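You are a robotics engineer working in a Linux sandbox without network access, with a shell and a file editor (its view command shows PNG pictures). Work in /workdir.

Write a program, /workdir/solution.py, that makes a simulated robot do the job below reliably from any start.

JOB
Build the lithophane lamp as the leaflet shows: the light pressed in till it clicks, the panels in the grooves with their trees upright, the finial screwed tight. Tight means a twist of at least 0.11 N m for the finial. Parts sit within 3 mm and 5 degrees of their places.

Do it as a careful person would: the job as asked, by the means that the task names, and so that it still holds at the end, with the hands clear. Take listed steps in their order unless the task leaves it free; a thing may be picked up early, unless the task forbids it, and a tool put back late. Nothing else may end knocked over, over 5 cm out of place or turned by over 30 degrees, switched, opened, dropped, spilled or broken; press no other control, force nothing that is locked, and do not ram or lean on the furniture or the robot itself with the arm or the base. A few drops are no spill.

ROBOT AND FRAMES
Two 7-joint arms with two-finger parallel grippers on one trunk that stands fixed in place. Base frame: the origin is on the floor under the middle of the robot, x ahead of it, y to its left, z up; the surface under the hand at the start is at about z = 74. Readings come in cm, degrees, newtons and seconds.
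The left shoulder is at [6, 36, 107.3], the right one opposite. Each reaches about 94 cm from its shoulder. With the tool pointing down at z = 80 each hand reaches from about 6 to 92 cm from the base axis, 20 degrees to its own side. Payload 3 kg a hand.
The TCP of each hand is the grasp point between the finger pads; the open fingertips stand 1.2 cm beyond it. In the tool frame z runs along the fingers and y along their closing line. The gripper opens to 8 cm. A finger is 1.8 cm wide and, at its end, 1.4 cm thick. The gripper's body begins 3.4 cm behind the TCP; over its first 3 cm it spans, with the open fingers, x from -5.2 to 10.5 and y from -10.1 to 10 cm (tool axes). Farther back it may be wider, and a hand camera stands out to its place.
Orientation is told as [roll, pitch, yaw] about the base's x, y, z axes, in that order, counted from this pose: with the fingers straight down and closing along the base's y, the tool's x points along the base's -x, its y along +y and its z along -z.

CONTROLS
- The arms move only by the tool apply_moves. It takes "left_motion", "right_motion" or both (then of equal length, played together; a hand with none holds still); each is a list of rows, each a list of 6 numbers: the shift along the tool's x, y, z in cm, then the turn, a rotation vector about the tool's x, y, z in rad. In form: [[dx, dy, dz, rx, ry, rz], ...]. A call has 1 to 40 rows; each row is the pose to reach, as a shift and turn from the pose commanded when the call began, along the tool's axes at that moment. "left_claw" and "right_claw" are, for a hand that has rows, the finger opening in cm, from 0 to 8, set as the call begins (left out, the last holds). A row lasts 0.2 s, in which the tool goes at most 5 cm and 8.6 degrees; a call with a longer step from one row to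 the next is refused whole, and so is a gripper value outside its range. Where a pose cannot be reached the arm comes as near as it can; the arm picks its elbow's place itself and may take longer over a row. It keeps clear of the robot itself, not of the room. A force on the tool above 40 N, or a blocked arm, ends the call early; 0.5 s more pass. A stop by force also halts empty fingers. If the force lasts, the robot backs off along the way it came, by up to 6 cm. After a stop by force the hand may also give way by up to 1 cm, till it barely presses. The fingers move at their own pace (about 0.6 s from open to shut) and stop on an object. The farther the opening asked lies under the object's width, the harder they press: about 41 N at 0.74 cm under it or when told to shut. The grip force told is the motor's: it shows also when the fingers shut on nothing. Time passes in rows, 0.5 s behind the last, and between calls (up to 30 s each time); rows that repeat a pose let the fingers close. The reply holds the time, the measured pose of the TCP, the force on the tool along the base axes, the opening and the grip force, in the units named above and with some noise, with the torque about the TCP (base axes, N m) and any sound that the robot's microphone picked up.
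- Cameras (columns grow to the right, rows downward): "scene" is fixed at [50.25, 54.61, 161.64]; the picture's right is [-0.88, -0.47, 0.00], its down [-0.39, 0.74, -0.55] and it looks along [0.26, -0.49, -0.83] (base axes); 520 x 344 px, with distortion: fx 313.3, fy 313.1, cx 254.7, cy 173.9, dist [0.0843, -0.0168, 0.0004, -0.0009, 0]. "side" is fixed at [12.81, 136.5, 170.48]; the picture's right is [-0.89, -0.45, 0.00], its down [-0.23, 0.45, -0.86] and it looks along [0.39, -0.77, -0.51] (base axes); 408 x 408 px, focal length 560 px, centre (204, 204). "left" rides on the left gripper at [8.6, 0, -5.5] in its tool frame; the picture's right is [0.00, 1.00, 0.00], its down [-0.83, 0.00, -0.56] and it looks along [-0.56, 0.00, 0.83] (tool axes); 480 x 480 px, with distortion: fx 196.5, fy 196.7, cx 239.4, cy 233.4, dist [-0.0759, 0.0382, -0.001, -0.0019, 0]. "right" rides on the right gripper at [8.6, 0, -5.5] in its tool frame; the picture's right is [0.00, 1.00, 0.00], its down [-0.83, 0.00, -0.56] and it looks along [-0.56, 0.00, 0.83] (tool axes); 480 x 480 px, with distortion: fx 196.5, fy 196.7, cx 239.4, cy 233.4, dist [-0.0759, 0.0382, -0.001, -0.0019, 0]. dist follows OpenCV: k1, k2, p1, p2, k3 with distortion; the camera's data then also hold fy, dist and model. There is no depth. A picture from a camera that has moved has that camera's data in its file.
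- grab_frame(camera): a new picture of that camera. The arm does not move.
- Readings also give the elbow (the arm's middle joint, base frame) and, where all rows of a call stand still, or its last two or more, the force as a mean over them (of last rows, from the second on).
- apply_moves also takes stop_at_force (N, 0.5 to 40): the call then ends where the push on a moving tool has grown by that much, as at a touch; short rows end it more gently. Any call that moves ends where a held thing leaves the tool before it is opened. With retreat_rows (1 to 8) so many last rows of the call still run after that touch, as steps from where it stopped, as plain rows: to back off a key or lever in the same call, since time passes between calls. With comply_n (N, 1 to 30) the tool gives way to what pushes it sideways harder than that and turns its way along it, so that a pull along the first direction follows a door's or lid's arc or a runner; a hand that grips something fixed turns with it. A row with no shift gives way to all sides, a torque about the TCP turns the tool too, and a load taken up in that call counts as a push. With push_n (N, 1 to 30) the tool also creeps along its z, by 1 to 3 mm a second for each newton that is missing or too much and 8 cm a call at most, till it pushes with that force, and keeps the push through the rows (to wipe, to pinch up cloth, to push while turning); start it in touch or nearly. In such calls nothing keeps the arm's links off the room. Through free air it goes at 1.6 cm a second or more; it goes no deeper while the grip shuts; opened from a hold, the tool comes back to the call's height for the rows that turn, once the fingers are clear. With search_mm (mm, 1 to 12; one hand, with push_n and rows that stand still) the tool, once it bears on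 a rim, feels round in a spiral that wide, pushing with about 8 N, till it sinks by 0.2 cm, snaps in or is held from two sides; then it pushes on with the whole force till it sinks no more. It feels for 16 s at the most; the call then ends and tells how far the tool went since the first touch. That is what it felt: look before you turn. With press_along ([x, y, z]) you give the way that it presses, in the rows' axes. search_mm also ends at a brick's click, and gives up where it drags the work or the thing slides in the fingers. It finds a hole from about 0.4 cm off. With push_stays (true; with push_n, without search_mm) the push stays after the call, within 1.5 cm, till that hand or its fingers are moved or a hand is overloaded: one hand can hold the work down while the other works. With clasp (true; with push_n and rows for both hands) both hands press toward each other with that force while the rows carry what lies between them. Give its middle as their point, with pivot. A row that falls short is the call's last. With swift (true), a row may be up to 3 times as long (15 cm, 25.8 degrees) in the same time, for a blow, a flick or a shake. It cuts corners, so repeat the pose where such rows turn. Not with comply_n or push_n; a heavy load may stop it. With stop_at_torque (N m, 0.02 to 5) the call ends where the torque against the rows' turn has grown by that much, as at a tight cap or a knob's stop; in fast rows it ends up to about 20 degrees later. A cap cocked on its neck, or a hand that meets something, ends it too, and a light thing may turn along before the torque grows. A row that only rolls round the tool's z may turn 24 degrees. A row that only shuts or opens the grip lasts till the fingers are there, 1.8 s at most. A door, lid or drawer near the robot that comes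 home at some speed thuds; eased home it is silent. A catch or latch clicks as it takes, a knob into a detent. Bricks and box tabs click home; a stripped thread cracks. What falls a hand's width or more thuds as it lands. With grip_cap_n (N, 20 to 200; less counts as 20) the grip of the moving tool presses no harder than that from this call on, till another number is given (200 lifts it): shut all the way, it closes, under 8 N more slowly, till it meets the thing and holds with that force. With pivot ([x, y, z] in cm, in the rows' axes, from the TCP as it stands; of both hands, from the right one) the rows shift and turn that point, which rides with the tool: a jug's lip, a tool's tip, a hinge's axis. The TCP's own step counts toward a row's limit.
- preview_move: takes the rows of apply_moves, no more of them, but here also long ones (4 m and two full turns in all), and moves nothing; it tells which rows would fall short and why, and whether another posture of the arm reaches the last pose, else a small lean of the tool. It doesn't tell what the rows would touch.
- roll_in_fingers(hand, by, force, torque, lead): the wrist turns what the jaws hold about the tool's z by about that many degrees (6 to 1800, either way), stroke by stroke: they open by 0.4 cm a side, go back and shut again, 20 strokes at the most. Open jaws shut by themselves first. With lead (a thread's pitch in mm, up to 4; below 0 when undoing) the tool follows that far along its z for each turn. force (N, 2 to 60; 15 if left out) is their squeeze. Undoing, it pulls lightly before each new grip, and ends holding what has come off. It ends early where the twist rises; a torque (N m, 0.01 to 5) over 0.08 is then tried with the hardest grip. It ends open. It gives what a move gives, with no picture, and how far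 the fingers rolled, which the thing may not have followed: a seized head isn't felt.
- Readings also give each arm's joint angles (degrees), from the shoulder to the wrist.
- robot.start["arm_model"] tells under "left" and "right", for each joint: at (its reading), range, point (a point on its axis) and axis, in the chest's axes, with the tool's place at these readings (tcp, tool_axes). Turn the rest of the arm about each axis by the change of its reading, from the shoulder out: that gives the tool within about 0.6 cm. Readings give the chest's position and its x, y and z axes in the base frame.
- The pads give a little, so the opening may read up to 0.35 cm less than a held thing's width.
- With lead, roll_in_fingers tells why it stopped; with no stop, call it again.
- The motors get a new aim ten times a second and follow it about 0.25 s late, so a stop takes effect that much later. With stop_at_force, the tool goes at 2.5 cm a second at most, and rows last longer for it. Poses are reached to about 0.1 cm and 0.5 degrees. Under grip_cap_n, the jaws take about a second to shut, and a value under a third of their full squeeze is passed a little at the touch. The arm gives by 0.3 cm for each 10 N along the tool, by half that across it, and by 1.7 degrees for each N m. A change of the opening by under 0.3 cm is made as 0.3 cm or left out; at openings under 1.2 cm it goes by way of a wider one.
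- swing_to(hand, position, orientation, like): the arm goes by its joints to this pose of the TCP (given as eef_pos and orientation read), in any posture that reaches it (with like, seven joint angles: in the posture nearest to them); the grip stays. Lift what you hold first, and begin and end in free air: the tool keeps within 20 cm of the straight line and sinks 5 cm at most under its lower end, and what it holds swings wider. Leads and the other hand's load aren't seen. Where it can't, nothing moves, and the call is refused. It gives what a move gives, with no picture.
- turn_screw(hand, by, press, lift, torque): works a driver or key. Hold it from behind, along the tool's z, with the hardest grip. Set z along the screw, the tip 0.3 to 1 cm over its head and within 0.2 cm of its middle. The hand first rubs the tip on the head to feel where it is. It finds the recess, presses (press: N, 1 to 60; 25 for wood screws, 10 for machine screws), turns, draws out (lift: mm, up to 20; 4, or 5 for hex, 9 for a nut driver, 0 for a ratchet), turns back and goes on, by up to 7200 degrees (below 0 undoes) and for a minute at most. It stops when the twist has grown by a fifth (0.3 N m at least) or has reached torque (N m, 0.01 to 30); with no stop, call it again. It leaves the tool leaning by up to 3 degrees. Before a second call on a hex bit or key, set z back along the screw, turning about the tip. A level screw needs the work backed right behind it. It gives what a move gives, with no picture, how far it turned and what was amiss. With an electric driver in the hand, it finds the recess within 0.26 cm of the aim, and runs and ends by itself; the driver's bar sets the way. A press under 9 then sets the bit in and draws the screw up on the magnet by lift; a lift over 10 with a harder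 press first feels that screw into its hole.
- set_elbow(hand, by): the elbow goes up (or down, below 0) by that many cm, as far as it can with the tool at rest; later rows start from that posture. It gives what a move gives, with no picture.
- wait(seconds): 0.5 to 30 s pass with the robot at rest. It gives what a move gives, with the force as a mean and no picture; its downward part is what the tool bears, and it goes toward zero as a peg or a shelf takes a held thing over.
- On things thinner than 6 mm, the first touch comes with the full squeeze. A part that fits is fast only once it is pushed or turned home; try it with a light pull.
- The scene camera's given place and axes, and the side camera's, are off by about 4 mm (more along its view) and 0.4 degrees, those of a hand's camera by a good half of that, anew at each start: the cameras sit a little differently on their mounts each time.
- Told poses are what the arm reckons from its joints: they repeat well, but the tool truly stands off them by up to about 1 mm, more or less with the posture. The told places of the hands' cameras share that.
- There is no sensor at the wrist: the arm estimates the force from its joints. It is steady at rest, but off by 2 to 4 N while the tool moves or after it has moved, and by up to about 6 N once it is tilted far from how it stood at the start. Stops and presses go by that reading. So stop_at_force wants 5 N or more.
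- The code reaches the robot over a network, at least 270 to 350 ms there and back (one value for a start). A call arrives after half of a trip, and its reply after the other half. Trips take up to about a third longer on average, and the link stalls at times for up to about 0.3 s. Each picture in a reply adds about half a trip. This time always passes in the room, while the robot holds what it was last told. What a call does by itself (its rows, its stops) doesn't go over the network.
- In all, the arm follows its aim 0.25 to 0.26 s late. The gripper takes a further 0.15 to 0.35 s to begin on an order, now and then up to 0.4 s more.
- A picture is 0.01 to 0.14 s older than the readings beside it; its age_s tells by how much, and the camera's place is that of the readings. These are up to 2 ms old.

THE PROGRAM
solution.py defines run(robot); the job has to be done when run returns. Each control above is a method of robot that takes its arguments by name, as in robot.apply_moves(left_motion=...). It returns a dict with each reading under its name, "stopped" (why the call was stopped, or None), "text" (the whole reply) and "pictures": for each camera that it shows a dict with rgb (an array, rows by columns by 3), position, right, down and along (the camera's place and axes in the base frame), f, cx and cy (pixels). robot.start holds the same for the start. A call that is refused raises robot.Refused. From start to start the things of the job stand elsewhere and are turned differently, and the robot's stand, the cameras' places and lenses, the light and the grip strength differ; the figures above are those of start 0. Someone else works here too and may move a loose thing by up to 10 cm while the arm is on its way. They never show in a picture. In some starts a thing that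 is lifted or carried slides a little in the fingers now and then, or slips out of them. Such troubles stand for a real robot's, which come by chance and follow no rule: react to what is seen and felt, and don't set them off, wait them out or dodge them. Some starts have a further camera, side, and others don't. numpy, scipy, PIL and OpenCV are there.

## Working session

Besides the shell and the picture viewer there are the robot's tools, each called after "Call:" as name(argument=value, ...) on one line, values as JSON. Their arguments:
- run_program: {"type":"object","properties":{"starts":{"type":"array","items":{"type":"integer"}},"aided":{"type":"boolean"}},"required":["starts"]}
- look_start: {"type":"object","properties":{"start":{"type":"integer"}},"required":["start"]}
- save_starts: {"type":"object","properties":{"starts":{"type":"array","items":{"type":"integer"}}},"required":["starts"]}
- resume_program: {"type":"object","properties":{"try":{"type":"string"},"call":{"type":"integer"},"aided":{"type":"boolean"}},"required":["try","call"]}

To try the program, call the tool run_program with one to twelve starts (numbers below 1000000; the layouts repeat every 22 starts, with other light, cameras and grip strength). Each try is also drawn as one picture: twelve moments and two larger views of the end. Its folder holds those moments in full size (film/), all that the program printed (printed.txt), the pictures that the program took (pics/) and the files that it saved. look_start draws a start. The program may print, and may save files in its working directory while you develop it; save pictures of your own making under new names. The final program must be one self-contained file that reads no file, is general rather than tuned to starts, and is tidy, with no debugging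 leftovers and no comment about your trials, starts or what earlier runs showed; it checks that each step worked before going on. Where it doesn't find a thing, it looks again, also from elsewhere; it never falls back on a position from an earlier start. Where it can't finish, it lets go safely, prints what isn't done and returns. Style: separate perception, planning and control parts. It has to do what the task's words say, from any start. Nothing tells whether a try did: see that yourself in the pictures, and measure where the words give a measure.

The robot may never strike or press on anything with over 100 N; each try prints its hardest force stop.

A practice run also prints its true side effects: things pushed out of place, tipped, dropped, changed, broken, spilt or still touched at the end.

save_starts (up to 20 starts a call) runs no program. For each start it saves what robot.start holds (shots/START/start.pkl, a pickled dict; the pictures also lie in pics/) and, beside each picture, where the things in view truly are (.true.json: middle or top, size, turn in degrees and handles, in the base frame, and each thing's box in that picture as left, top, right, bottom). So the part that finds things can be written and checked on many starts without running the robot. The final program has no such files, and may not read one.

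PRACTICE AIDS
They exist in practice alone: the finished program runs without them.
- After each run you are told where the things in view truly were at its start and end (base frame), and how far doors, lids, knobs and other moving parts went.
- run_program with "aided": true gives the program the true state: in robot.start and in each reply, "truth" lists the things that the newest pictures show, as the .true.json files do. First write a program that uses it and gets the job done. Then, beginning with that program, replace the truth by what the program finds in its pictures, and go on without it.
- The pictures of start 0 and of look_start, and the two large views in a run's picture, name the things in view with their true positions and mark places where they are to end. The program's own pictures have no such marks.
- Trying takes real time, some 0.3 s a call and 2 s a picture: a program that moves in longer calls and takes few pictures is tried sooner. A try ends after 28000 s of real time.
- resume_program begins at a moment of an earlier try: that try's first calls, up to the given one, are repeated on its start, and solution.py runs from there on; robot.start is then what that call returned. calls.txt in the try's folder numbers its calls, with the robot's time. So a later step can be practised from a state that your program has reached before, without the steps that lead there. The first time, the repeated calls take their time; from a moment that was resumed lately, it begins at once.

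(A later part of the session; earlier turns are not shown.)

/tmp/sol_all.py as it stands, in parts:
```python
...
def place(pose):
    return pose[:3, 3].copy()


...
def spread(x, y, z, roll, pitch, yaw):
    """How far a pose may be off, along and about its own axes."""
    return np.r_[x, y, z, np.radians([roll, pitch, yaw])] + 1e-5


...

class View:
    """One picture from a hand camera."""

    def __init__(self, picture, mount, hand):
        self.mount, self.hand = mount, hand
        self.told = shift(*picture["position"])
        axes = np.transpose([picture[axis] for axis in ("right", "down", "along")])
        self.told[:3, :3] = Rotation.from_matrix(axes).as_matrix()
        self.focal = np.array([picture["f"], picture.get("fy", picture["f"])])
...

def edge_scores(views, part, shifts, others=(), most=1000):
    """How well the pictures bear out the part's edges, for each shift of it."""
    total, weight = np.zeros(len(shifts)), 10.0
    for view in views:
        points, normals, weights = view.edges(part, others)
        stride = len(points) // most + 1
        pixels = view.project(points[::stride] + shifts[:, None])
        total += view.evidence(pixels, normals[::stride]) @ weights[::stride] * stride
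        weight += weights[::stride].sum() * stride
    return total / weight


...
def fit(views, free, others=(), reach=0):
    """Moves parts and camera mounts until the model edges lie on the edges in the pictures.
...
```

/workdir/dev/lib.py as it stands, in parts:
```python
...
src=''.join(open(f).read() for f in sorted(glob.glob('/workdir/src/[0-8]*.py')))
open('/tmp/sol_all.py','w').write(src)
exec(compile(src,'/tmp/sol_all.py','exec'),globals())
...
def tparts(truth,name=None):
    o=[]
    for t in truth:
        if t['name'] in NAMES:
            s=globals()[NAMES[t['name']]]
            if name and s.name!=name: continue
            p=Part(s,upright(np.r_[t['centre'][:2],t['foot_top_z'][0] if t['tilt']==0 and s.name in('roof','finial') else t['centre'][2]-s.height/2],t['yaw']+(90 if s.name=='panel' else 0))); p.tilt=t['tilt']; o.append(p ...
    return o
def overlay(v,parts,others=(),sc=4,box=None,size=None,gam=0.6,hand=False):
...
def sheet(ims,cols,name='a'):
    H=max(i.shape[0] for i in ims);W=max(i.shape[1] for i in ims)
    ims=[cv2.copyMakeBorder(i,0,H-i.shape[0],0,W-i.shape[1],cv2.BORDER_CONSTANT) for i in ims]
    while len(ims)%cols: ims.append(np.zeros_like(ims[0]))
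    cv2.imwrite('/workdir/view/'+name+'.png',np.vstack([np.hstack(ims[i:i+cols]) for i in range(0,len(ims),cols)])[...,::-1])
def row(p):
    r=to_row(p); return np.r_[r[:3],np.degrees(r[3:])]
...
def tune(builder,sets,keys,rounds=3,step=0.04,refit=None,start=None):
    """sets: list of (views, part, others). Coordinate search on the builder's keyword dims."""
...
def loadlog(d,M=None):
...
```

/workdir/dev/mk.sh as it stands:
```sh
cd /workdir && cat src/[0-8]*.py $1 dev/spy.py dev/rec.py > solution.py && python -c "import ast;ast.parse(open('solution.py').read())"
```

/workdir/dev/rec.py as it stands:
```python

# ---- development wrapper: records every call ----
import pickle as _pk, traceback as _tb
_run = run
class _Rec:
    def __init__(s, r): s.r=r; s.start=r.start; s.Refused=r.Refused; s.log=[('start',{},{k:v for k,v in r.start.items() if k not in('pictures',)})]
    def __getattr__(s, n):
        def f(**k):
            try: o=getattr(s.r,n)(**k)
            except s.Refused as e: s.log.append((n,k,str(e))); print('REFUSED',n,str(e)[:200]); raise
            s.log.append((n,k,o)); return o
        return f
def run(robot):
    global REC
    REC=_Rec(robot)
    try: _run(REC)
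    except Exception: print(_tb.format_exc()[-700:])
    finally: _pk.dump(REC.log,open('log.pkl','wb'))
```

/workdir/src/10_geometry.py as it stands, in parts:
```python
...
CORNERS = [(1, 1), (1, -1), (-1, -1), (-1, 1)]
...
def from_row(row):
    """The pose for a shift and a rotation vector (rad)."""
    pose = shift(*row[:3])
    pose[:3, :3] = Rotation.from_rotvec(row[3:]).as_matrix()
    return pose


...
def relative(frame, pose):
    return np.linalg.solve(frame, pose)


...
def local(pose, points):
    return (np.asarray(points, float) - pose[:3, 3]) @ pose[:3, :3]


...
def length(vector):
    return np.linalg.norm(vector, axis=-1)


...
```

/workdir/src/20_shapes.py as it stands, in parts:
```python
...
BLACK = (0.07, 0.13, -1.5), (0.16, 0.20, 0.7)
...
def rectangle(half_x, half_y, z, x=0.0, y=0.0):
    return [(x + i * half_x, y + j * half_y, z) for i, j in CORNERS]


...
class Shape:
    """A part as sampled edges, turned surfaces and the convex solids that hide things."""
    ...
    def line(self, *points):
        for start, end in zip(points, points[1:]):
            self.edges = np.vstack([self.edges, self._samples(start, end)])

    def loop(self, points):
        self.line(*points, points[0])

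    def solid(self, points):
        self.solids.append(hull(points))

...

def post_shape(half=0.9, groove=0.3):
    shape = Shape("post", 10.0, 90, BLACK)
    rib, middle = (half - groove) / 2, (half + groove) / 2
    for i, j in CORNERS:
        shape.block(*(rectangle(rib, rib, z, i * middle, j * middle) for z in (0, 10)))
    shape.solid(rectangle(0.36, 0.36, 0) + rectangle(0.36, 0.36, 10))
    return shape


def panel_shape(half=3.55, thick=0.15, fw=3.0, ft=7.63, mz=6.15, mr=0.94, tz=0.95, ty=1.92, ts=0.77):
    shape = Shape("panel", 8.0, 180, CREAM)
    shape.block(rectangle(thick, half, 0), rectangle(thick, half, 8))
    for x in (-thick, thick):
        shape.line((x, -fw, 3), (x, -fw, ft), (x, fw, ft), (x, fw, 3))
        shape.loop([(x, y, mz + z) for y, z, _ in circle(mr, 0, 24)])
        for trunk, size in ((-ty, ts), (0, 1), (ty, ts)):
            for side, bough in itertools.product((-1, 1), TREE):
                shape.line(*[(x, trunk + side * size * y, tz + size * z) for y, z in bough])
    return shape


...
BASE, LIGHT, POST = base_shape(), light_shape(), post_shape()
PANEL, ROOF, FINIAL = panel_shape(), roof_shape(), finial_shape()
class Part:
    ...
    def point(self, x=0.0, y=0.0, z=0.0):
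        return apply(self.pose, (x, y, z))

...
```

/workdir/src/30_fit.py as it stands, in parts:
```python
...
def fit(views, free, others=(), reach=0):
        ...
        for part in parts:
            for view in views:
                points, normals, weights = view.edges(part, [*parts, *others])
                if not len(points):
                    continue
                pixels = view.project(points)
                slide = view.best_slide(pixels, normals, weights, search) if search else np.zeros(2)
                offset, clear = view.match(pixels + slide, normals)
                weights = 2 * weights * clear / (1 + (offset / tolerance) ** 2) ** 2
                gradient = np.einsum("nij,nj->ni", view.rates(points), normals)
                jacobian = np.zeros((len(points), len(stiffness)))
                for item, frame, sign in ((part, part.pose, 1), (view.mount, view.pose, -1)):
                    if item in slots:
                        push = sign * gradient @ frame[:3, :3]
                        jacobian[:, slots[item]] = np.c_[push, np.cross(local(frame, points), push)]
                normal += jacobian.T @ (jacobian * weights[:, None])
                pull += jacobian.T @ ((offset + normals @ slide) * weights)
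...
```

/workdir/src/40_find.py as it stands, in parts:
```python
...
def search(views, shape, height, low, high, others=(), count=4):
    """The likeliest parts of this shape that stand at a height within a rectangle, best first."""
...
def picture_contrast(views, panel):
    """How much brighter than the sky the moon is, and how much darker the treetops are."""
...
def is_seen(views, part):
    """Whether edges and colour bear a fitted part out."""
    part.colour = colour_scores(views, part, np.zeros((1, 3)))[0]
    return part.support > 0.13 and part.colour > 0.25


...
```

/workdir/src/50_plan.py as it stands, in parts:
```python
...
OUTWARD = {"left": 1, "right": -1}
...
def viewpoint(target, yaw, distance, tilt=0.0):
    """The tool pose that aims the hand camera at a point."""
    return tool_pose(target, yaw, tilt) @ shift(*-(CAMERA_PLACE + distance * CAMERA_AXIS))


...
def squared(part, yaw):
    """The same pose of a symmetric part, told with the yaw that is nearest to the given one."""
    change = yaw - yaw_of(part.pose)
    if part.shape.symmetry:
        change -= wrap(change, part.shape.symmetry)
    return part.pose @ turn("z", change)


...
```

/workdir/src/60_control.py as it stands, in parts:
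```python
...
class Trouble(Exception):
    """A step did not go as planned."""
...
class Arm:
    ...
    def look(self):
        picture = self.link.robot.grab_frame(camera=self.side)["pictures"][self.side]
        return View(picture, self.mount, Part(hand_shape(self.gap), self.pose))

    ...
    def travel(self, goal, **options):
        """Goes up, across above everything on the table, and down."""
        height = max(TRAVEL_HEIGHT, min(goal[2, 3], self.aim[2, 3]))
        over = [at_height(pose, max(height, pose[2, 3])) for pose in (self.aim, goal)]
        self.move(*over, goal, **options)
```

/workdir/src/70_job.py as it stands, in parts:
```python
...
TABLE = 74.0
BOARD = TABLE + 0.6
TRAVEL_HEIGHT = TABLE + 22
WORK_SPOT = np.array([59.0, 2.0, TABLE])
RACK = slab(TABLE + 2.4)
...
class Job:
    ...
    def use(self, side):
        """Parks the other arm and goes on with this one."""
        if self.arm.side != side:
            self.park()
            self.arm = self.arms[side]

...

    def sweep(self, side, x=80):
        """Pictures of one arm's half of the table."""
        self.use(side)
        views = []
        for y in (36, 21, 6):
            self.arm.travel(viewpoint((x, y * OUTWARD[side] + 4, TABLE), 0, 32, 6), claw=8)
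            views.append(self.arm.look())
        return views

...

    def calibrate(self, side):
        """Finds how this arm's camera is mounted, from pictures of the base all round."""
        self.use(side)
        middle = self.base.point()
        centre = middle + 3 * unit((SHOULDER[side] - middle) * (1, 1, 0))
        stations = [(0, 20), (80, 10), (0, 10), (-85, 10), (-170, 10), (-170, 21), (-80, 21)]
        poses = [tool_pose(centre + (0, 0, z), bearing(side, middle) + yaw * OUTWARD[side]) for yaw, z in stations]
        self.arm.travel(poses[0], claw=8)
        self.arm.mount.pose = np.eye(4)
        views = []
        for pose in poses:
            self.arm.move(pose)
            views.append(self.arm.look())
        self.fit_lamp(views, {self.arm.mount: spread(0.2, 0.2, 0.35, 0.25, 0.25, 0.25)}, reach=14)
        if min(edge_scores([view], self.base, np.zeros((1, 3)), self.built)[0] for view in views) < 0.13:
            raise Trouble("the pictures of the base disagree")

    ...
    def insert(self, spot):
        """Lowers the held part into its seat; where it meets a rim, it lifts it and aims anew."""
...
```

```bash
cd /workdir; awk '/calibrate left/{p=1} p' runs/015_start13/spy.txt | tr -s ' ' | cut -c1-150
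```

```text
14 26.0 calibrate left
29 76.0 base [78.06 12.21 75.18] s0.27 c0.36 err [-0.04 0.11 -0.02] yaw 0.3 lean 0.3/0
29 76.0 ('mount', array([-0.09, 0.19, -0.37, -0.46, 0.16, 0.23]))
29 76.0 pick light
32 84.8 light [83.79 26.43 75.62] s0.22 c0.78 err [-0.11 0.13 0.02] yaw 0.0 lean 0.2/0
36 93.5 insert (0, 0)
37 97.9 watch_held
38 97.9 light [78.08 12.26 79. ] s0.29 c0.68 err [-0.12 0.06 -0. ] yaw 0.0 lean 0.3/0
38 97.9 base [78.05 12.17 75.22] s0.28 c0.36 err [-0.05 0.07 0.02] yaw 0.2 lean 0.3/0
39 100.6 ## aim light [78.06 12.17 76.82] s0.00 c0.00 err [-0.04 0.07 -0.58] yaw 0.0 lean 0.3/0
40 103.5 ! [78.07, 12.08, 77.52] [-1.4, 1.0, 0.6] 10 (left hand): the force on the tool changed by as much as was asked; the 
40 103.5 watch_held
41 103.5 light [78.04 12.15 76.49] s0.16 c0.48 err [-0.06 0.15 0.09] yaw 0.0 lean 0.7/0
41 103.5 ## sunk 0.326
42 106.3 inspect
48 114.6 base [78.07 12.17 75.15] s0.28 c0.36 err [-0.03 0.17 -0.05] yaw 0.2 lean 0.3/0
48 114.6 light [78.05 12.18 76.32] s0.22 c0.47 err [-0.05 0.08 0.02] yaw 0.0 lean 0.7/0
48 114.6 ## check light [78.05 12.18 76.32] s0.22 c0.47 err [-0.05 0.08 0.02] yaw 0.0 lean 0.7/0 0.167
51 126.3 ! [78.07, 12.16, 78.32] [-14.5, 4.4, 24.6] snap 
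52 127.9 ## click snap
59 140.5 ## lifted <<run_path>.View object at 0x7f781d7178b0>
62 150.4 inspect
68 158.3 base [59.04 2.13 75.2 ] s0.26 c0.36 err [-0.06 0.13 -0. ] yaw 0.2 lean 0.2/0
68 158.3 light [59.02 2.14 76.26] s0.21 c0.62 err [-0.08 0.14 0.06] yaw 0.0 lean 0.9/0
68 158.3 calibrate right
84 189.9 base [59.12 1.99 75.18] s0.32 c0.36 err [ 0.02 -0.01 -0.02] yaw 0.2 lean 0.1/0
84 189.9 ('mount', array([-0.07, 0.23, -0.26, -0.18, -0. , 0.02]))
84 189.9 pick post
87 199.3 post [ 77.35 -24.86 79.6 ] s0.06 c0.46 err [ 1.85 1.64 -0. ] yaw 34.3 lean 0.0/0
87 199.3 ## trouble put in the post at (1, 1) the post is not where it was
87 199.3 pick post
89 205.0 post [ 83.18 -17.85 79.63] s0.08 c0.62 err [-1.32 1.35 0.03] yaw 44.8 lean 0.0/0
89 205.0 ## trouble put in the post at (1, 1) the post is not where it was
89 205.0 pick post
91 210.7 post [ 83.66 -26.55 79.7 ] s0.22 c0.51 err [-0.14 0.65 0.1 ] yaw 41.8 lean 0.2/0
95 220.2 ## trouble put in the post at (1, 1) the fingers missed the post
```

```bash
cd /workdir && awk '/spot post/{p=1} /spot roof/{p=0} p' runs/015_start13/spy.txt | tr -s ' ' | cut -c9-120 | head -24; cat > /tmp/t8.py <<'EOF'
import sys; sys.path.insert(0,'/workdir/dev')
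from lib import *
V,M,log=loadlog('runs/015_start13'); M['right'].pose=from_row(np.array([-0.07, 0.23, -0.26, -0.18, -0. , 0.02])/[1,1,1,57.3,57.3,57.3])
T=tparts(log[0][2]['truth'],'post')
sheet([overlay(v,T,[RACK],size=500) for v in V[:3]+V[-3:]],3)
EOF
python /tmp/t8.py
```

```text
spot post
post [ 84.35 -19.15 79.57] s0.24 c0.00 err [-0.15 0.05 -0.03] yaw -2.0 lean 0.0/0
post [ 75.95 -18.45 79.7 ] s0.18 c0.00 err [-0.15 0.05 0.1 ] yaw 1.1 lean 0.0/0
post [ 83.74 -27.12 79.46] s0.18 c0.00 err [-0.06 0.08 -0.14] yaw 0.3 lean 0.0/0
post [ 75.37 -26.45 79.7 ] s0.17 c0.00 err [-0.13 0.05 0.1 ] yaw 0.6 lean 0.0/0
post [ 87.43 -19.26 79.59] s0.07 c0.00 err [ 2.93 -0.06 -0.01] yaw -26.6 lean 0.0/0
post [67.37 11.1 79.56] s0.02 c0.00 err [-8.73 29.6 -0.04] yaw -36.4 lean 0.0/0
post [72.03 -0.74 79.57] s0.03 c0.00 err [-4.07 17.76 -0.03] yaw 4.3 lean 0.0/0
spot post
post [ 81.83 -16.36 79.59] s0.19 c0.00 err [-2.67 2.84 -0.01] yaw 41.8 lean 0.0/0
post [ 83.6 -26.11 79.6 ] s0.19 c0.00 err [-0.2 1.09 -0. ] yaw 40.4 lean 0.0/0
post [ 78.45 -23.46 79.6 ] s0.20 c0.00 err [ 2.95 3.04 -0. ] yaw 36.2 lean 0.0/0
post [ 75.39 -17.65 79.6 ] s0.16 c0.00 err [-0.71 0.85 -0. ] yaw 21.9 lean 0.0/0
post [ 84.11 -18.23 79.6 ] s0.14 c0.00 err [-0.39 0.97 0. ] yaw -39.9 lean 0.0/0
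post [ 86.34 -30. 79.6 ] s0.20 c0.00 err [ 2.54 -2.8 0. ] yaw 40.0 lean 0.0/0
post [ 86.29 -20.57 79.61] s0.13 c0.00 err [ 1.79 -1.37 0.01] yaw -42.2 lean 0.0/0
spot panel
panel [74.32 -7.81 78.34] s0.27 c0.00 err [-0.18 0.09 -0.26] yaw 0.5 lean 0.0/0
panel [78.7 -8.14 78.39] s0.22 c0.00 err [-0.2 0.06 -0.21] yaw 1.1 lean 0.0/0
panel [87.34 -8.33 78.57] s0.13 c0.00 err [-0.36 0.57 -0.03] yaw -2.1 lean 0.0/0
panel [82.94 -8.61 78.51] s0.16 c0.00 err [-0.36 -0.01 -0.09] yaw -2.4 lean 0.0/0
panel [ 77.18 -28.14 78.55] s0.16 c0.00 err [ -1.72 -19.94 -0.05] yaw 38.8 lean 0.0/0
panel [ 91.72 -11.82 78.53] s0.01 c0.00 err [ 4.02 -2.92 -0.07] yaw 40.4 lean 0.0/0
panel [ 80.34 -16.72 78.79] s0.11 c0.00 err [ 1.44 -8.52 0.19] yaw 39.5 lean 0.0/0
```

View /workdir/view/a.png

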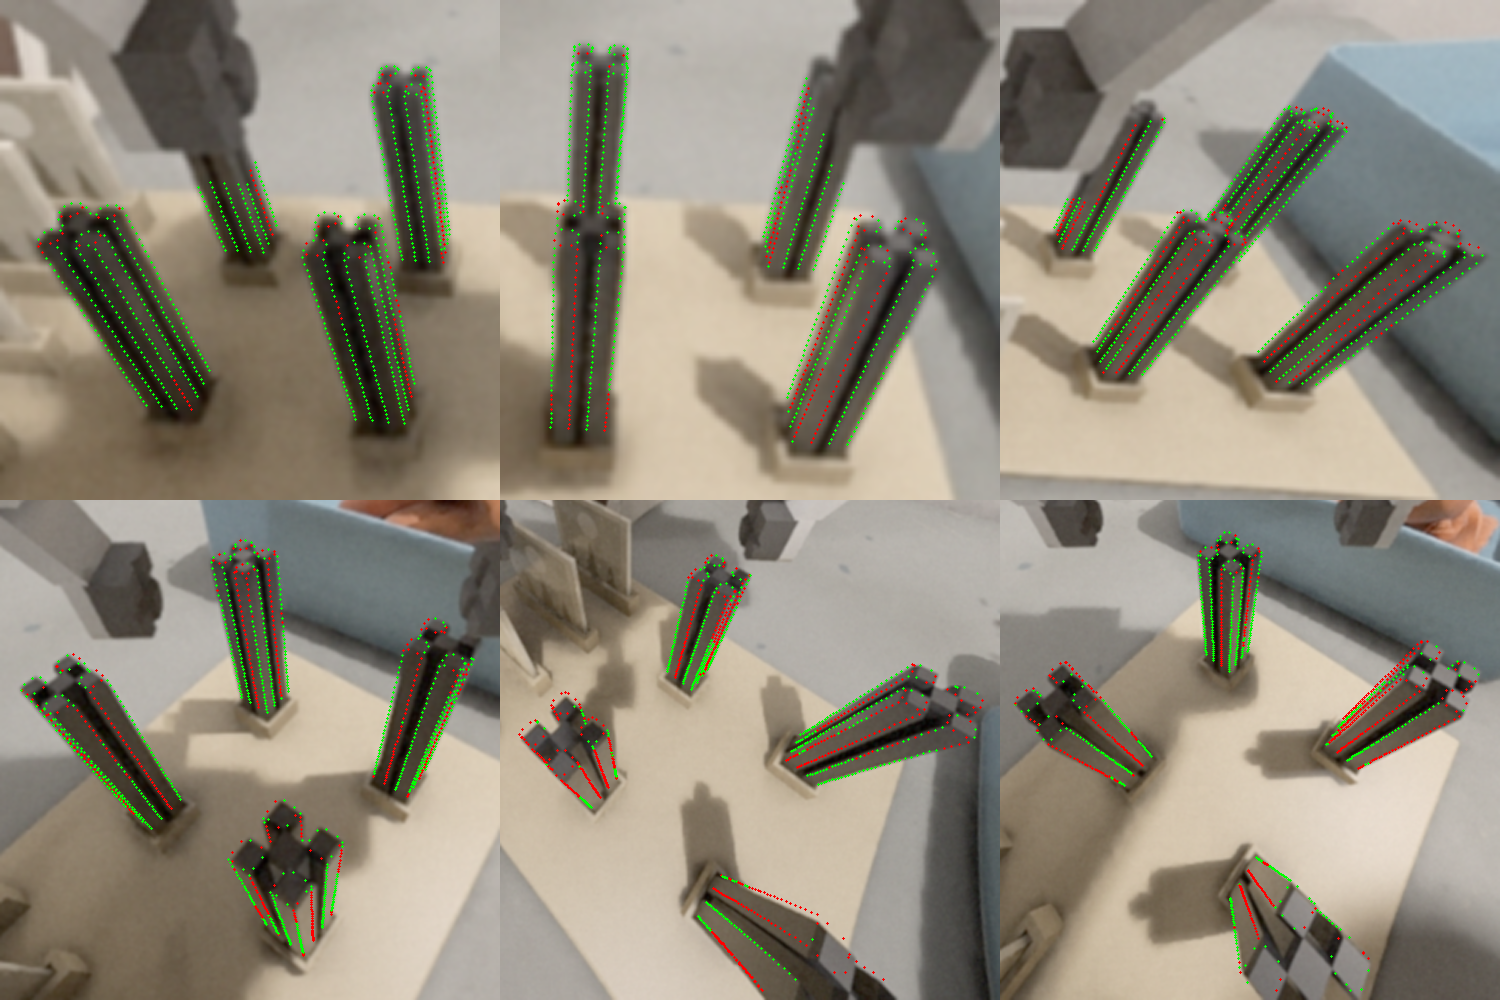

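```bash
cd /workdir && cat > dev/ed.py <<'EOF'
def sub(f,*pairs):
    f='/workdir/'+f; s=open(f).read()
    for a,b in zip(pairs[::2],pairs[1::2]):
        assert s.count(a)==1,(s.count(a),a)
        s=s.replace(a,b)
    open(f,'w').write(s)
def between(f,a,b,new):
    f='/workdir/'+f; s=open(f).read(); i=s.index(a); j=s.index(b,i+1) if b else len(s)
    open(f,'w').write(s[:i]+new+s[j:])
EOF
python - <<'EOF'
import sys; sys.path.insert(0,'/workdir/dev')
from ed import *
between('src/70_job.py','    def sweep(','    def calibrate(','''    def sweep(self, side, shapes, x=80):
        """Looks over one arm's half of the table, and notes the loose parts of these shapes."""
        self.use(side)
        views = []
        for y in (34, 20, 6):
            self.arm.travel(viewpoint((x, MIDDLE + y * OUTWARD[side], TABLE + 5), 0, 31, 7), claw=8)
            views.append(self.arm.look())
        near, far = sorted(MIDDLE + y * OUTWARD[side] for y in (-8, 56))
        for shape in shapes:
            racked = shape in (POST, PANEL)
            found = search(views, shape, TABLE if shape is BASE else BOARD, (45, near), (93, far),
                           [RACK] * racked, 7 if racked else 3)
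            self.remember(shape, found)

    def remember(self, shape, found):
        """Keeps the best sightings apart from the lamp, as many as there are such parts left."""
        found = found + [part for part in self.loose if part.shape is shape]
        kept = []
        for part in sorted(found, key=lambda part: -part.support):
            on_lamp = self.built and abs(local(self.base.pose, part.point())[:2]).max() < 6
            if not on_lamp and all(length(part.point() - other.point()) > 3 for other in kept):
                kept.append(part)
        left = (4 if shape in (POST, PANEL) else 1) - sum(part.shape is shape for part in self.built)
        self.loose = [part for part in self.loose if part.shape is not shape] + kept[:left]

    def survey(self):
        for side in ("right", "left"):
            self.sweep(side, (BASE, LIGHT, POST, PANEL, ROOF, FINIAL))

    def find(self, shape):
        """The nearest loose part of a shape; looks over the table again if none is known."""
        sides = sorted(self.arms, key=lambda side: side != self.arm.side)
        for x, side in itertools.product((80, 68, 86), sides):
            if any(part.shape is shape for part in self.loose):
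                break
            self.sweep(side, [shape], x)
        known = [part for part in self.loose if part.shape is shape]
        if not known:
            raise Trouble(f"no {shape.name} is to be seen")
        return min(known, key=lambda part: part.point()[0])

''')
sub('src/70_job.py','WORK_SPOT = np','MIDDLE = 4.0\nWORK_SPOT = np')
sub('src/40_find.py','    return part.support > 0.13 and part.colour > 0.25','    return part.support > 0.12 and part.colour > 0.25 and (part.shape is not PANEL or picture_contrast(views, part) > 0.02)')
sub('dev/spy.py',"'spot',","")
EOF
sh dev/mk.sh
cat > dev/sp.sh <<'EOF'
# usage: sp.sh rundir from-pattern [n]
awk "/$2/{p=1} p" $1/spy.txt | tr -s ' ' | sed -E 's/\(.* hand\): the force on the tool changed by as much as was asked.{0,6}/TOUCH/; s/\[ /[/g; s/ \]/]/g; s/^([0-9]+) [0-9.]+/\1/' | cut -c1-220 | head -${3:-1000}
EOF
```

```text
(no output)
```

Call:
run_program(starts=[13], aided=true)

```text
start 13: the program ran to its end; ended at 444 s after 246 calls; force stops 0; side effects: lamp post3 is still touched; picture: runs/016_start13/film.png
truly, at the start (base frame, cm): lamp base middle [78.1, 12.1, 75.2], turned -99.0 degrees; grooved post middle [76.1, -18.5, 79.6], turned -95.0 degrees; picture panel middle [74.5, -7.9, 78.6], turned -95.0 degrees; grooved post middle [84.5, -19.2, 79.6], turned -95.0 degrees; picture panel middle [78.9, -8.2, 78.6], turned -95.0 degrees; grooved post middle [75.5, -26.5, 79.6], turned -95.0 degrees; picture panel middle [83.3, -8.6, 78.6], turned -95.0 degrees; grooved post middle [83.8, -27.2, 79.6], turned -95.0 degrees; picture panel middle [87.7, -8.9, 78.6], turned -95.0 degrees; lamp roof middle [80.4, 41.6, 76.9], turned -94.0 degrees; puck light middle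 [83.9, 26.3, 75.6], turned -94.0 degrees; finial middle [74.9, 26.9, 76.1], turned -94.0 degrees; lamp roof board middle [80.0, 35.6, 74.3], turned -94.0 degrees; lamp panel board middle [80.4, -16.9, 75.2], turned -95.0 degrees
truly, at the end (base frame, cm): lamp base middle [59.4, 1.8, 75.2], turned -90.0 degrees; grooved post middle [55.5, 5.8, 80.2], turned -90.0 degrees; picture panel middle [74.7, -8.1, 78.6], turned -94.0 degrees; grooved post middle [84.8, -19.3, 79.6], turned -94.0 degrees; picture panel middle [79.1, -8.4, 78.6], turned -94.0 degrees; grooved post middle [77.0, -25.8, 79.7], turned -93.0 degrees; picture panel middle [83.5, -8.7, 78.6], turned -94.0 degrees; grooved post middle [48.7, -32.9, 98.3], turned 180.0 degrees; picture panel middle [87.9, -9.0, 78.6], turned -94.0 degrees; lamp roof middle [80.4, 41.6, 76.9], turned -94.0 degrees; puck light middle [59.4, 1.8, 76.2], turned -104.0 degrees; finial middle [74.9, 26.9, 76.1], turned -94.0 degrees; lamp roof board middle [80.0, 35.6, 74.3], turned -94.0 degrees; orange t-shirt middle [81.1, -47.2, 77.6], its own corners (two of the hem, then the upper outer ends) [[81.6, -55.1, 74.5], [80.7, -47.9, 74.5], [90.9, -42.2, 74.5], [73.4, -52.6, 74.5]], the middle of its top edge [83.4, -38.8, 74.9], 21% lying open; laundry bin middle [82.0, -47.5, 78.2], turned 0.0 degrees; lamp panel board middle [80.7, -17.0, 75.2], turned -94.0 degrees
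put in the post at (1, 1): the fingers missed the post
put in the post at (1, 1): the post does not go in
put in the post at (1, -1): the post does not go in
put in the post at (1, -1): the post does not go in
put in the post at (1, -1): the post does not go in
not done: put in the post at (1, -1)
```

```bash
cd /workdir && sh dev/sp.sh runs/016_start13 "calibrate right" 42; cat > /tmp/t8.py <<'EOF'
import sys; sys.path.insert(0,'/workdir/dev')
from lib import *
V,M,log=loadlog('runs/016_start13')
for i in range(84,100):
    n,k,o=log[i]
    if n=='apply_moves': print(i,o['right_eef_pos'],o['right_orientation'],o['right_finger_gap'],k.get('right_claw'),len(k['right_motion']),[(t['centre'],t['tilt']) for t in o['truth'] if t['name']=='grooved post' and t['centre'][0]<80 and t['centre'][1]<-22])
EOF
python /tmp/t8.py
```

```text
68 calibrate right
84 base [59.11 1.93 75.18] s0.32 c0.76 err [0.01 0.03 -0.02] yaw 0.1 lean 0.1/0
84 ('mount', array([-0.05, 0.22, -0.27, -0.24, -0.02, -0.02]))
84 pick post
86 post [74.03 -27.18 79.6] s0.17 c0.62 err [-1.47 -0.68 -0.] yaw 35.4 lean 0.2/0
88 post [74.68 -26.87 79.69] s0.18 c0.44 err [-0.82 -0.37 0.09] yaw 33.7 lean 0.3/0
92 ## trouble put in the post at (1, 1) the fingers missed the post
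92 pick post
94 post [76.43 -18.61 79.92] s0.17 c0.61 err [0.23 -0.01 0.32] yaw -1.0 lean 0.1/0
98 insert (1, 1)
99 watch_held
100 post [54.8 5.93 83.8] s0.16 c0.48 err [0.1 -0.07 0.4] yaw 0.3 lean 1.1/0
100 base [59.16 1.88 75.14] s0.30 c0.76 err [0.06 -0.02 -0.06] yaw -0.0 lean 0.1/0
101 ## aim post [55.1 5.92 81.34] s0.00 c0.00 err [0.1 -0.08 -0.16] yaw -0.0 lean 0.1/1
102 ! [55.4, 5.95, 84.38] [0.3, 0.6, 1.0] 13 TOUCH
102 watch_held
103 post [55.1 5.94 80.65] s0.13 c0.51 err [0. -0.06 0.45] yaw -0.2 lean 0.3/1
103 ## sunk 0.689
104 watch_held
105 post [55.07 5.95 82.27] s0.14 c0.55 err [0.07 -0.05 0.37] yaw -0.4 lean 1.0/1
105 base [59.11 1.91 75.16] s0.32 c0.76 err [0.11 -0.09 -0.04] yaw 0.4 lean 0.2/0
106 ## aim post [55.02 5.93 81.36] s0.00 c0.00 err [0.12 -0.07 -0.04] yaw -0.6 lean 0.2/0
107 ! [55.3, 5.96, 84.39] [-0.4, 0.2, -1.0] 13 TOUCH
107 watch_held
108 post [55.02 5.95 80.63] s0.13 c0.56 err [0.02 -0.05 0.43] yaw -0.3 lean 0.4/0
108 ## sunk 0.733
109 watch_held
110 post [54.93 5.96 82.36] s0.14 c0.57 err [-0.07 -0.04 0.46] yaw -0.2 lean 0.4/0
110 base [59.08 1.9 75.15] s0.34 c0.76 err [0.08 -0.1 -0.05] yaw 0.4 lean 0.3/0
111 ## aim post [54.86 5.91 81.34] s0.00 c0.00 err [-0.04 0.01 -0.06] yaw 0.4 lean 0.3/1
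112 ! [55.22, 5.98, 84.38] [-0.1, -0.5, 0.2] 12 TOUCH
112 watch_held
113 post [54.92 5.95 80.63] s0.14 c0.56 err [-0.08 -0.05 0.43] yaw 0.2 lean 0.3/1
113 ## sunk 0.709
114 watch_held
115 post [54.86 5.87 82.22] s0.15 c0.54 err [-0.04 -0.03 0.32] yaw 0.1 lean 0.8/1
115 base [59.08 1.89 75.13] s0.32 c0.76 err [0.08 -0.11 -0.07] yaw -0.3 lean 0.3/0
116 ## aim post [55.08 5.88 81.33] s0.00 c0.00 err [0.08 -0.02 -0.17] yaw -0.3 lean 0.3/1
117 ! [55.28, 5.87, 84.4] [-0.3, -0.1, 0.8] 12 TOUCH
117 watch_held
118 post [55.03 5.86 80.55] s0.14 c0.55 err [-0.07 -0.04 0.35] yaw -0.3 lean 0.5/1
118 ## sunk 0.781
85 [74.84, -26.27, 87.38] [-0.2, 0.2, 29.4] 7.99 8 18 [([75.5, -26.5, 79.6], 0)]
87 [73.99, -27.22, 87.41] [-0.2, 0.1, 30.4] 7.99 8 10 [([75.5, -26.5, 79.6], 0)]
89 [74.62, -26.9, 86.49] [0.1, 0.1, 28.7] 4.0 4.0 2 [([75.5, -26.5, 79.6], 0)]
90 [74.66, -26.81, 83.51] [0.1, 0.1, 28.7] 4.0 None 9 [([75.5, -26.5, 79.6], 0)]
91 [74.66, -26.81, 83.52] [0.1, 0.1, 28.7] 0.0 0 5 [([76.7, -25.6, 79.7], 19)]
92 [74.66, -26.81, 83.52] [0.1, 0.1, 28.7] 4.0 4.0 5 [([76.7, -25.6, 79.7], 19)]
93 [75.96, -18.47, 87.6] [0.0, -0.1, -4.6] 7.99 8 15 [([76.7, -25.6, 79.7], 19)]
95 [76.47, -18.64, 86.72] [0.0, -0.2, -5.1] 4.0 4.0 2 [([76.7, -25.6, 79.7], 19)]
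96 [76.44, -18.61, 83.76] [0.0, -0.2, -5.1] 4.0 None 9 [([76.7, -25.6, 79.7], 19)]
97 [76.44, -18.61, 83.77] [0.0, -0.2, -5.1] 1.81 0 5 [([76.7, -25.6, 79.7], 19)]
98 [76.42, -18.6, 86.71] [0.0, -0.2, -5.1] 1.81 None 4 [([76.7, -25.6, 79.7], 19)]
99 [54.99, 5.96, 87.55] [0.0, -0.4, 0.2] 1.81 None 19 [([76.7, -25.6, 79.7], 19)]
```

```bash
cd /workdir && cat >> dev/lib.py <<'EOF'
import re
def loadrun(d):
    V,M,log=loadlog(d); side=None
    for l in open(d+'/spy.txt'):
        m=re.search(r'calibrate (\w+)',l)
        if m: side=m.group(1)
        if 'mount' in l: M[side].pose=from_row(np.array(eval(re.search(r'\[.*\]',l).group(0)))/[1,1,1,57.3,57.3,57.3])
    return {v.i:v for v in V},M,log
EOF
cat > /tmp/t9.py <<'EOF'
import sys; sys.path.insert(0,'/workdir/dev')
from lib import *
import lib
V,M,log=loadrun('runs/015_start13'); V2,M2,log2=loadrun('runs/016_start13')
vs=[V[k] for k in (87,89,91)]+[V2[86],V2[88]]+list(V2.values())[:3]
for g in (1.4,1.0):
    exec(open('/tmp/sol_all.py').read().split('class View:')[1].split('def edge_scores')[0].replace('** 1.4','** %f'%g).join(['class V_:','']),lib.__dict__); View.match=lib.V_.match
    T=tparts(log[0][2]['truth'],'post'); T0=[p.pose for p in T]
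    def refit():
        fit(vs,{p:spread(.1,.1,.1,.1,.1,1) for p in T},[RACK]); print(*[(place(p.pose)-place(t)).round(2) for p,t in zip(T,T0)])
    refit()
    tune(post_shape,[(vs,p,[RACK]+[q for q in T if q is not p]) for p in T],['half','groove'],2,refit=refit)
ims=[]
for k in (94,100,103):
    v=V2[k]; p=min(tparts(v.truth,'post'),key=lambda p:length(p.point(0,0,9)-place(v.hand.pose))); ims.append(overlay(v,[p],[],size=900,gam=.5)[:,200:700])
sheet(ims,3)
EOF
python /tmp/t9.py
```

```text
[-0.04 -0.03 -0.02] [-0.01  0.02  0.01] [-0.07 -0.04  0.03] [ 0.04 -0.01  0.04]
[-0.03 -0.03 -0.1 ] [-0.01  0.02 -0.01] [-0.06 -0.03 -0.04] [ 0.03 -0.01  0.07]
0.706 {'half': 0.896, 'groove': 0.22}
[-0.03 -0.03 -0.1 ] [-0.01  0.01 -0.02] [-0.06 -0.02 -0.05] [ 0.03 -0.01  0.09]
0.709 {'half': 0.9, 'groove': 0.219}
[-0.04 -0.03 -0.03] [-0.    0.02 -0.  ] [-0.08 -0.04  0.02] [ 0.04 -0.01  0.03]
[-0.03 -0.03 -0.1 ] [-0.01  0.02 -0.01] [-0.07 -0.03 -0.03] [ 0.03 -0.01  0.05]
0.703 {'half': 0.89, 'groove': 0.22}
[-0.03 -0.03 -0.12] [-0.01  0.02 -0.02] [-0.06 -0.02 -0.06] [ 0.03 -0.01  0.08]
0.71 {'half': 0.893, 'groove': 0.208}
```

View /workdir/view/a.png

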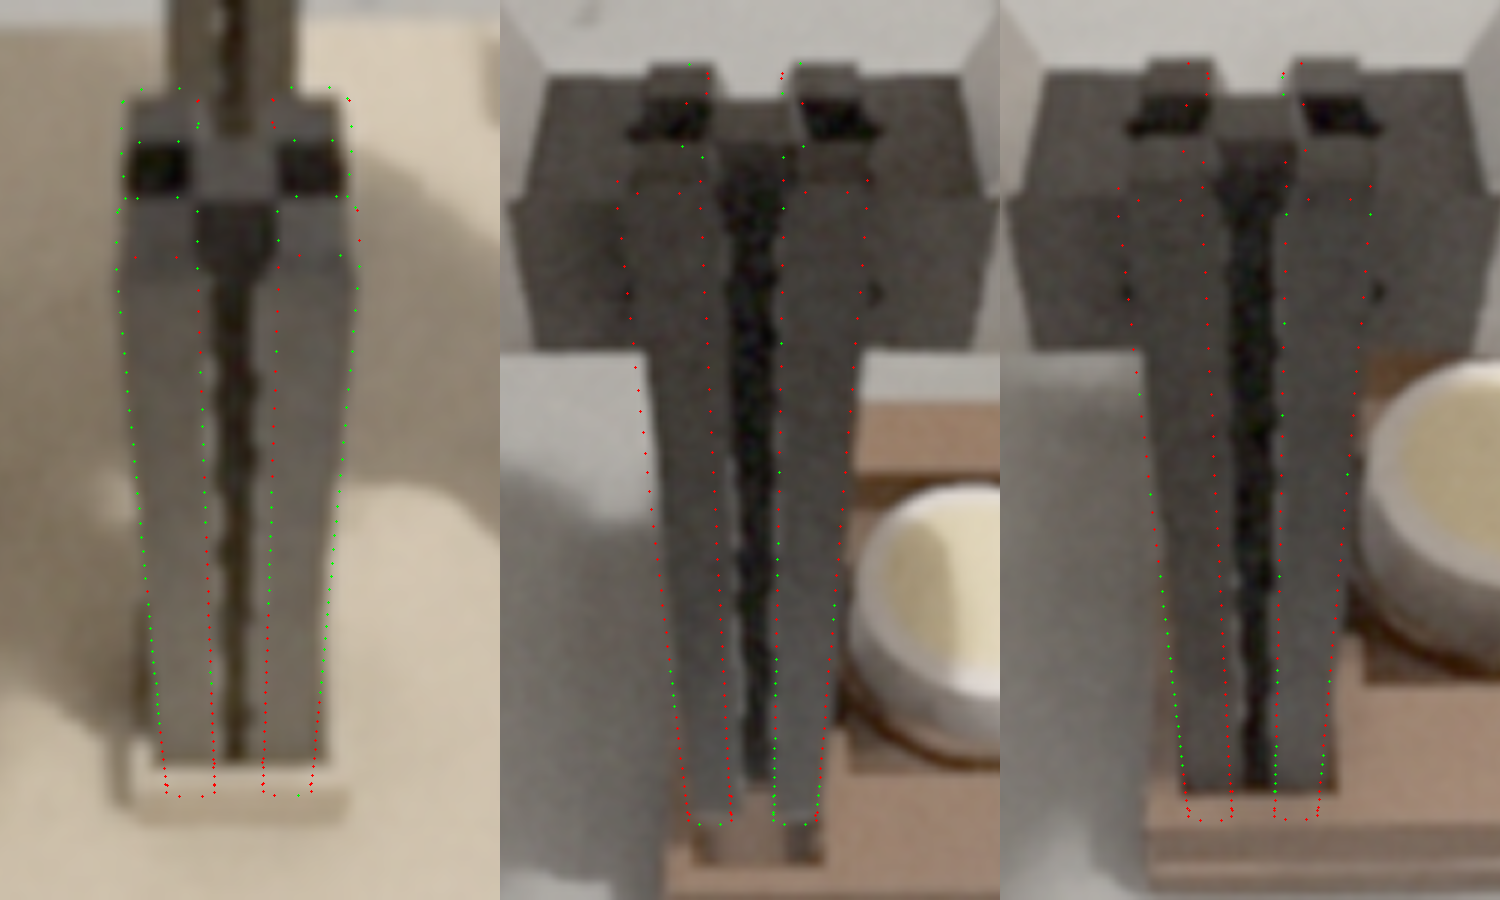

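```bash
cd /workdir && python - <<'EOF'
import sys; sys.path.insert(0,'/workdir/dev')
from ed import *
between('src/20_shapes.py','def post_shape','def panel_shape','''def post_shape(half=0.9, groove=0.2, mouth=0.32, zc=9.5, core=0.32):
    shape = Shape("post", 10.0, 90, BLACK)
    for i, j in CORNERS:
        foot, neck, top = ([(i * x, j * y, z) for x, y in ((gap, half), (half, half), (half, gap), (gap, gap))]
                           for gap, z in ((groove, 0), (groove, zc), (mouth, 10)))
        shape.solid(foot + neck + top)
        shape.line(*foot[:3])
        shape.loop(top)
        for corner in range(3):
            shape.line(foot[corner], neck[corner], top[corner])
    shape.loop(rectangle(core, core, 10))
    shape.solid(rectangle(core, core, 0) + rectangle(core, core, 10))
    return shape


''')
sub('src/30_fit.py','weights = 2 * weights * clear','weights = weights * clear')
EOF
cat > /tmp/t9.py <<'EOF'
import sys; sys.path.insert(0,'/workdir/dev')
from lib import *
import lib
V,M,log=loadrun('runs/015_start13'); V2,M2,log2=loadrun('runs/016_start13')
vs=[V[k] for k in (87,89,91)]+[V2[86],V2[88]]
T=tparts(log[0][2]['truth'],'post'); T0=[p.pose for p in T]
def refit():
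    fit(vs,{p:spread(.1,.1,.1,.1,.1,1) for p in T},[RACK]); print(*[(place(p.pose)-place(t)).round(2) for p,t in zip(T,T0)])
refit()
tune(post_shape,[(vs,p,[RACK]+[q for q in T if q is not p]) for p in T],['half','groove','mouth','core'],3,refit=refit,step=.02)
S=[];ims=[]
for k in (94,100,105,110,115,120):
    v=V2[k]; p=min(tparts(v.truth,'post'),key=lambda p:length(p.point(0,0,9)-place(v.hand.pose))); p.pose=squared(p,0); t=p.pose; o=[RACK] if k==94 else tparts(v.truth,'base')
    fit([v],{p:spread(.1,.1,.2,.5,.3,1)},o); print(row(relative(t,p.pose)),p.support); S.append(([v],p,o))
tune(post_shape,S,['half','groove','mouth','core'],2,step=.02)
EOF
python /tmp/t9.py
```

```text
[-0.02 -0.01 -0.07] [0.02 0.03 0.  ] [-0.07 -0.04  0.04] [ 0.04 -0.02  0.04]
[-0.02 -0.02 -0.07] [0.01 0.03 0.01] [-0.07 -0.04  0.05] [ 0.04 -0.02  0.04]
0.727 {'half': 0.902, 'groove': 0.21, 'mouth': 0.304, 'core': 0.295}
[-0.02 -0.02 -0.07] [0.01 0.03 0.01] [-0.07 -0.04  0.05] [ 0.04 -0.02  0.04]
0.727 {'half': 0.902, 'groove': 0.21, 'mouth': 0.303, 'core': 0.293}
[-0.02 -0.02 -0.07] [0.01 0.02 0.01] [-0.07 -0.03  0.05] [ 0.03 -0.02  0.04]
0.727 {'half': 0.902, 'groove': 0.21, 'mouth': 0.304, 'core': 0.291}
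[ 0.007  0.01  -0.027 -0.04   0.063 -0.213] 0.3314629577187603
[-0.005 -0.077  0.051 -0.066  0.024 -0.14 ] 0.30347436677130146
[-0.004 -0.055  0.099 -0.047  0.256 -0.313] 0.2859424965507803
[-0.028 -0.037  0.078 -0.023 -0.003 -0.268] 0.2923714891878557
[ 0.011 -0.069  0.01  -0.442 -0.068 -0.203] 0.2964921303527316
[ 0.001 -0.022 -0.027  0.297 -0.169 -0.285] 0.3120031286539904
0.735 {'half': 0.906, 'groove': 0.176, 'mouth': 0.314, 'core': 0.31}
0.734 {'half': 0.906, 'groove': 0.176, 'mouth': 0.311, 'core': 0.311}
```

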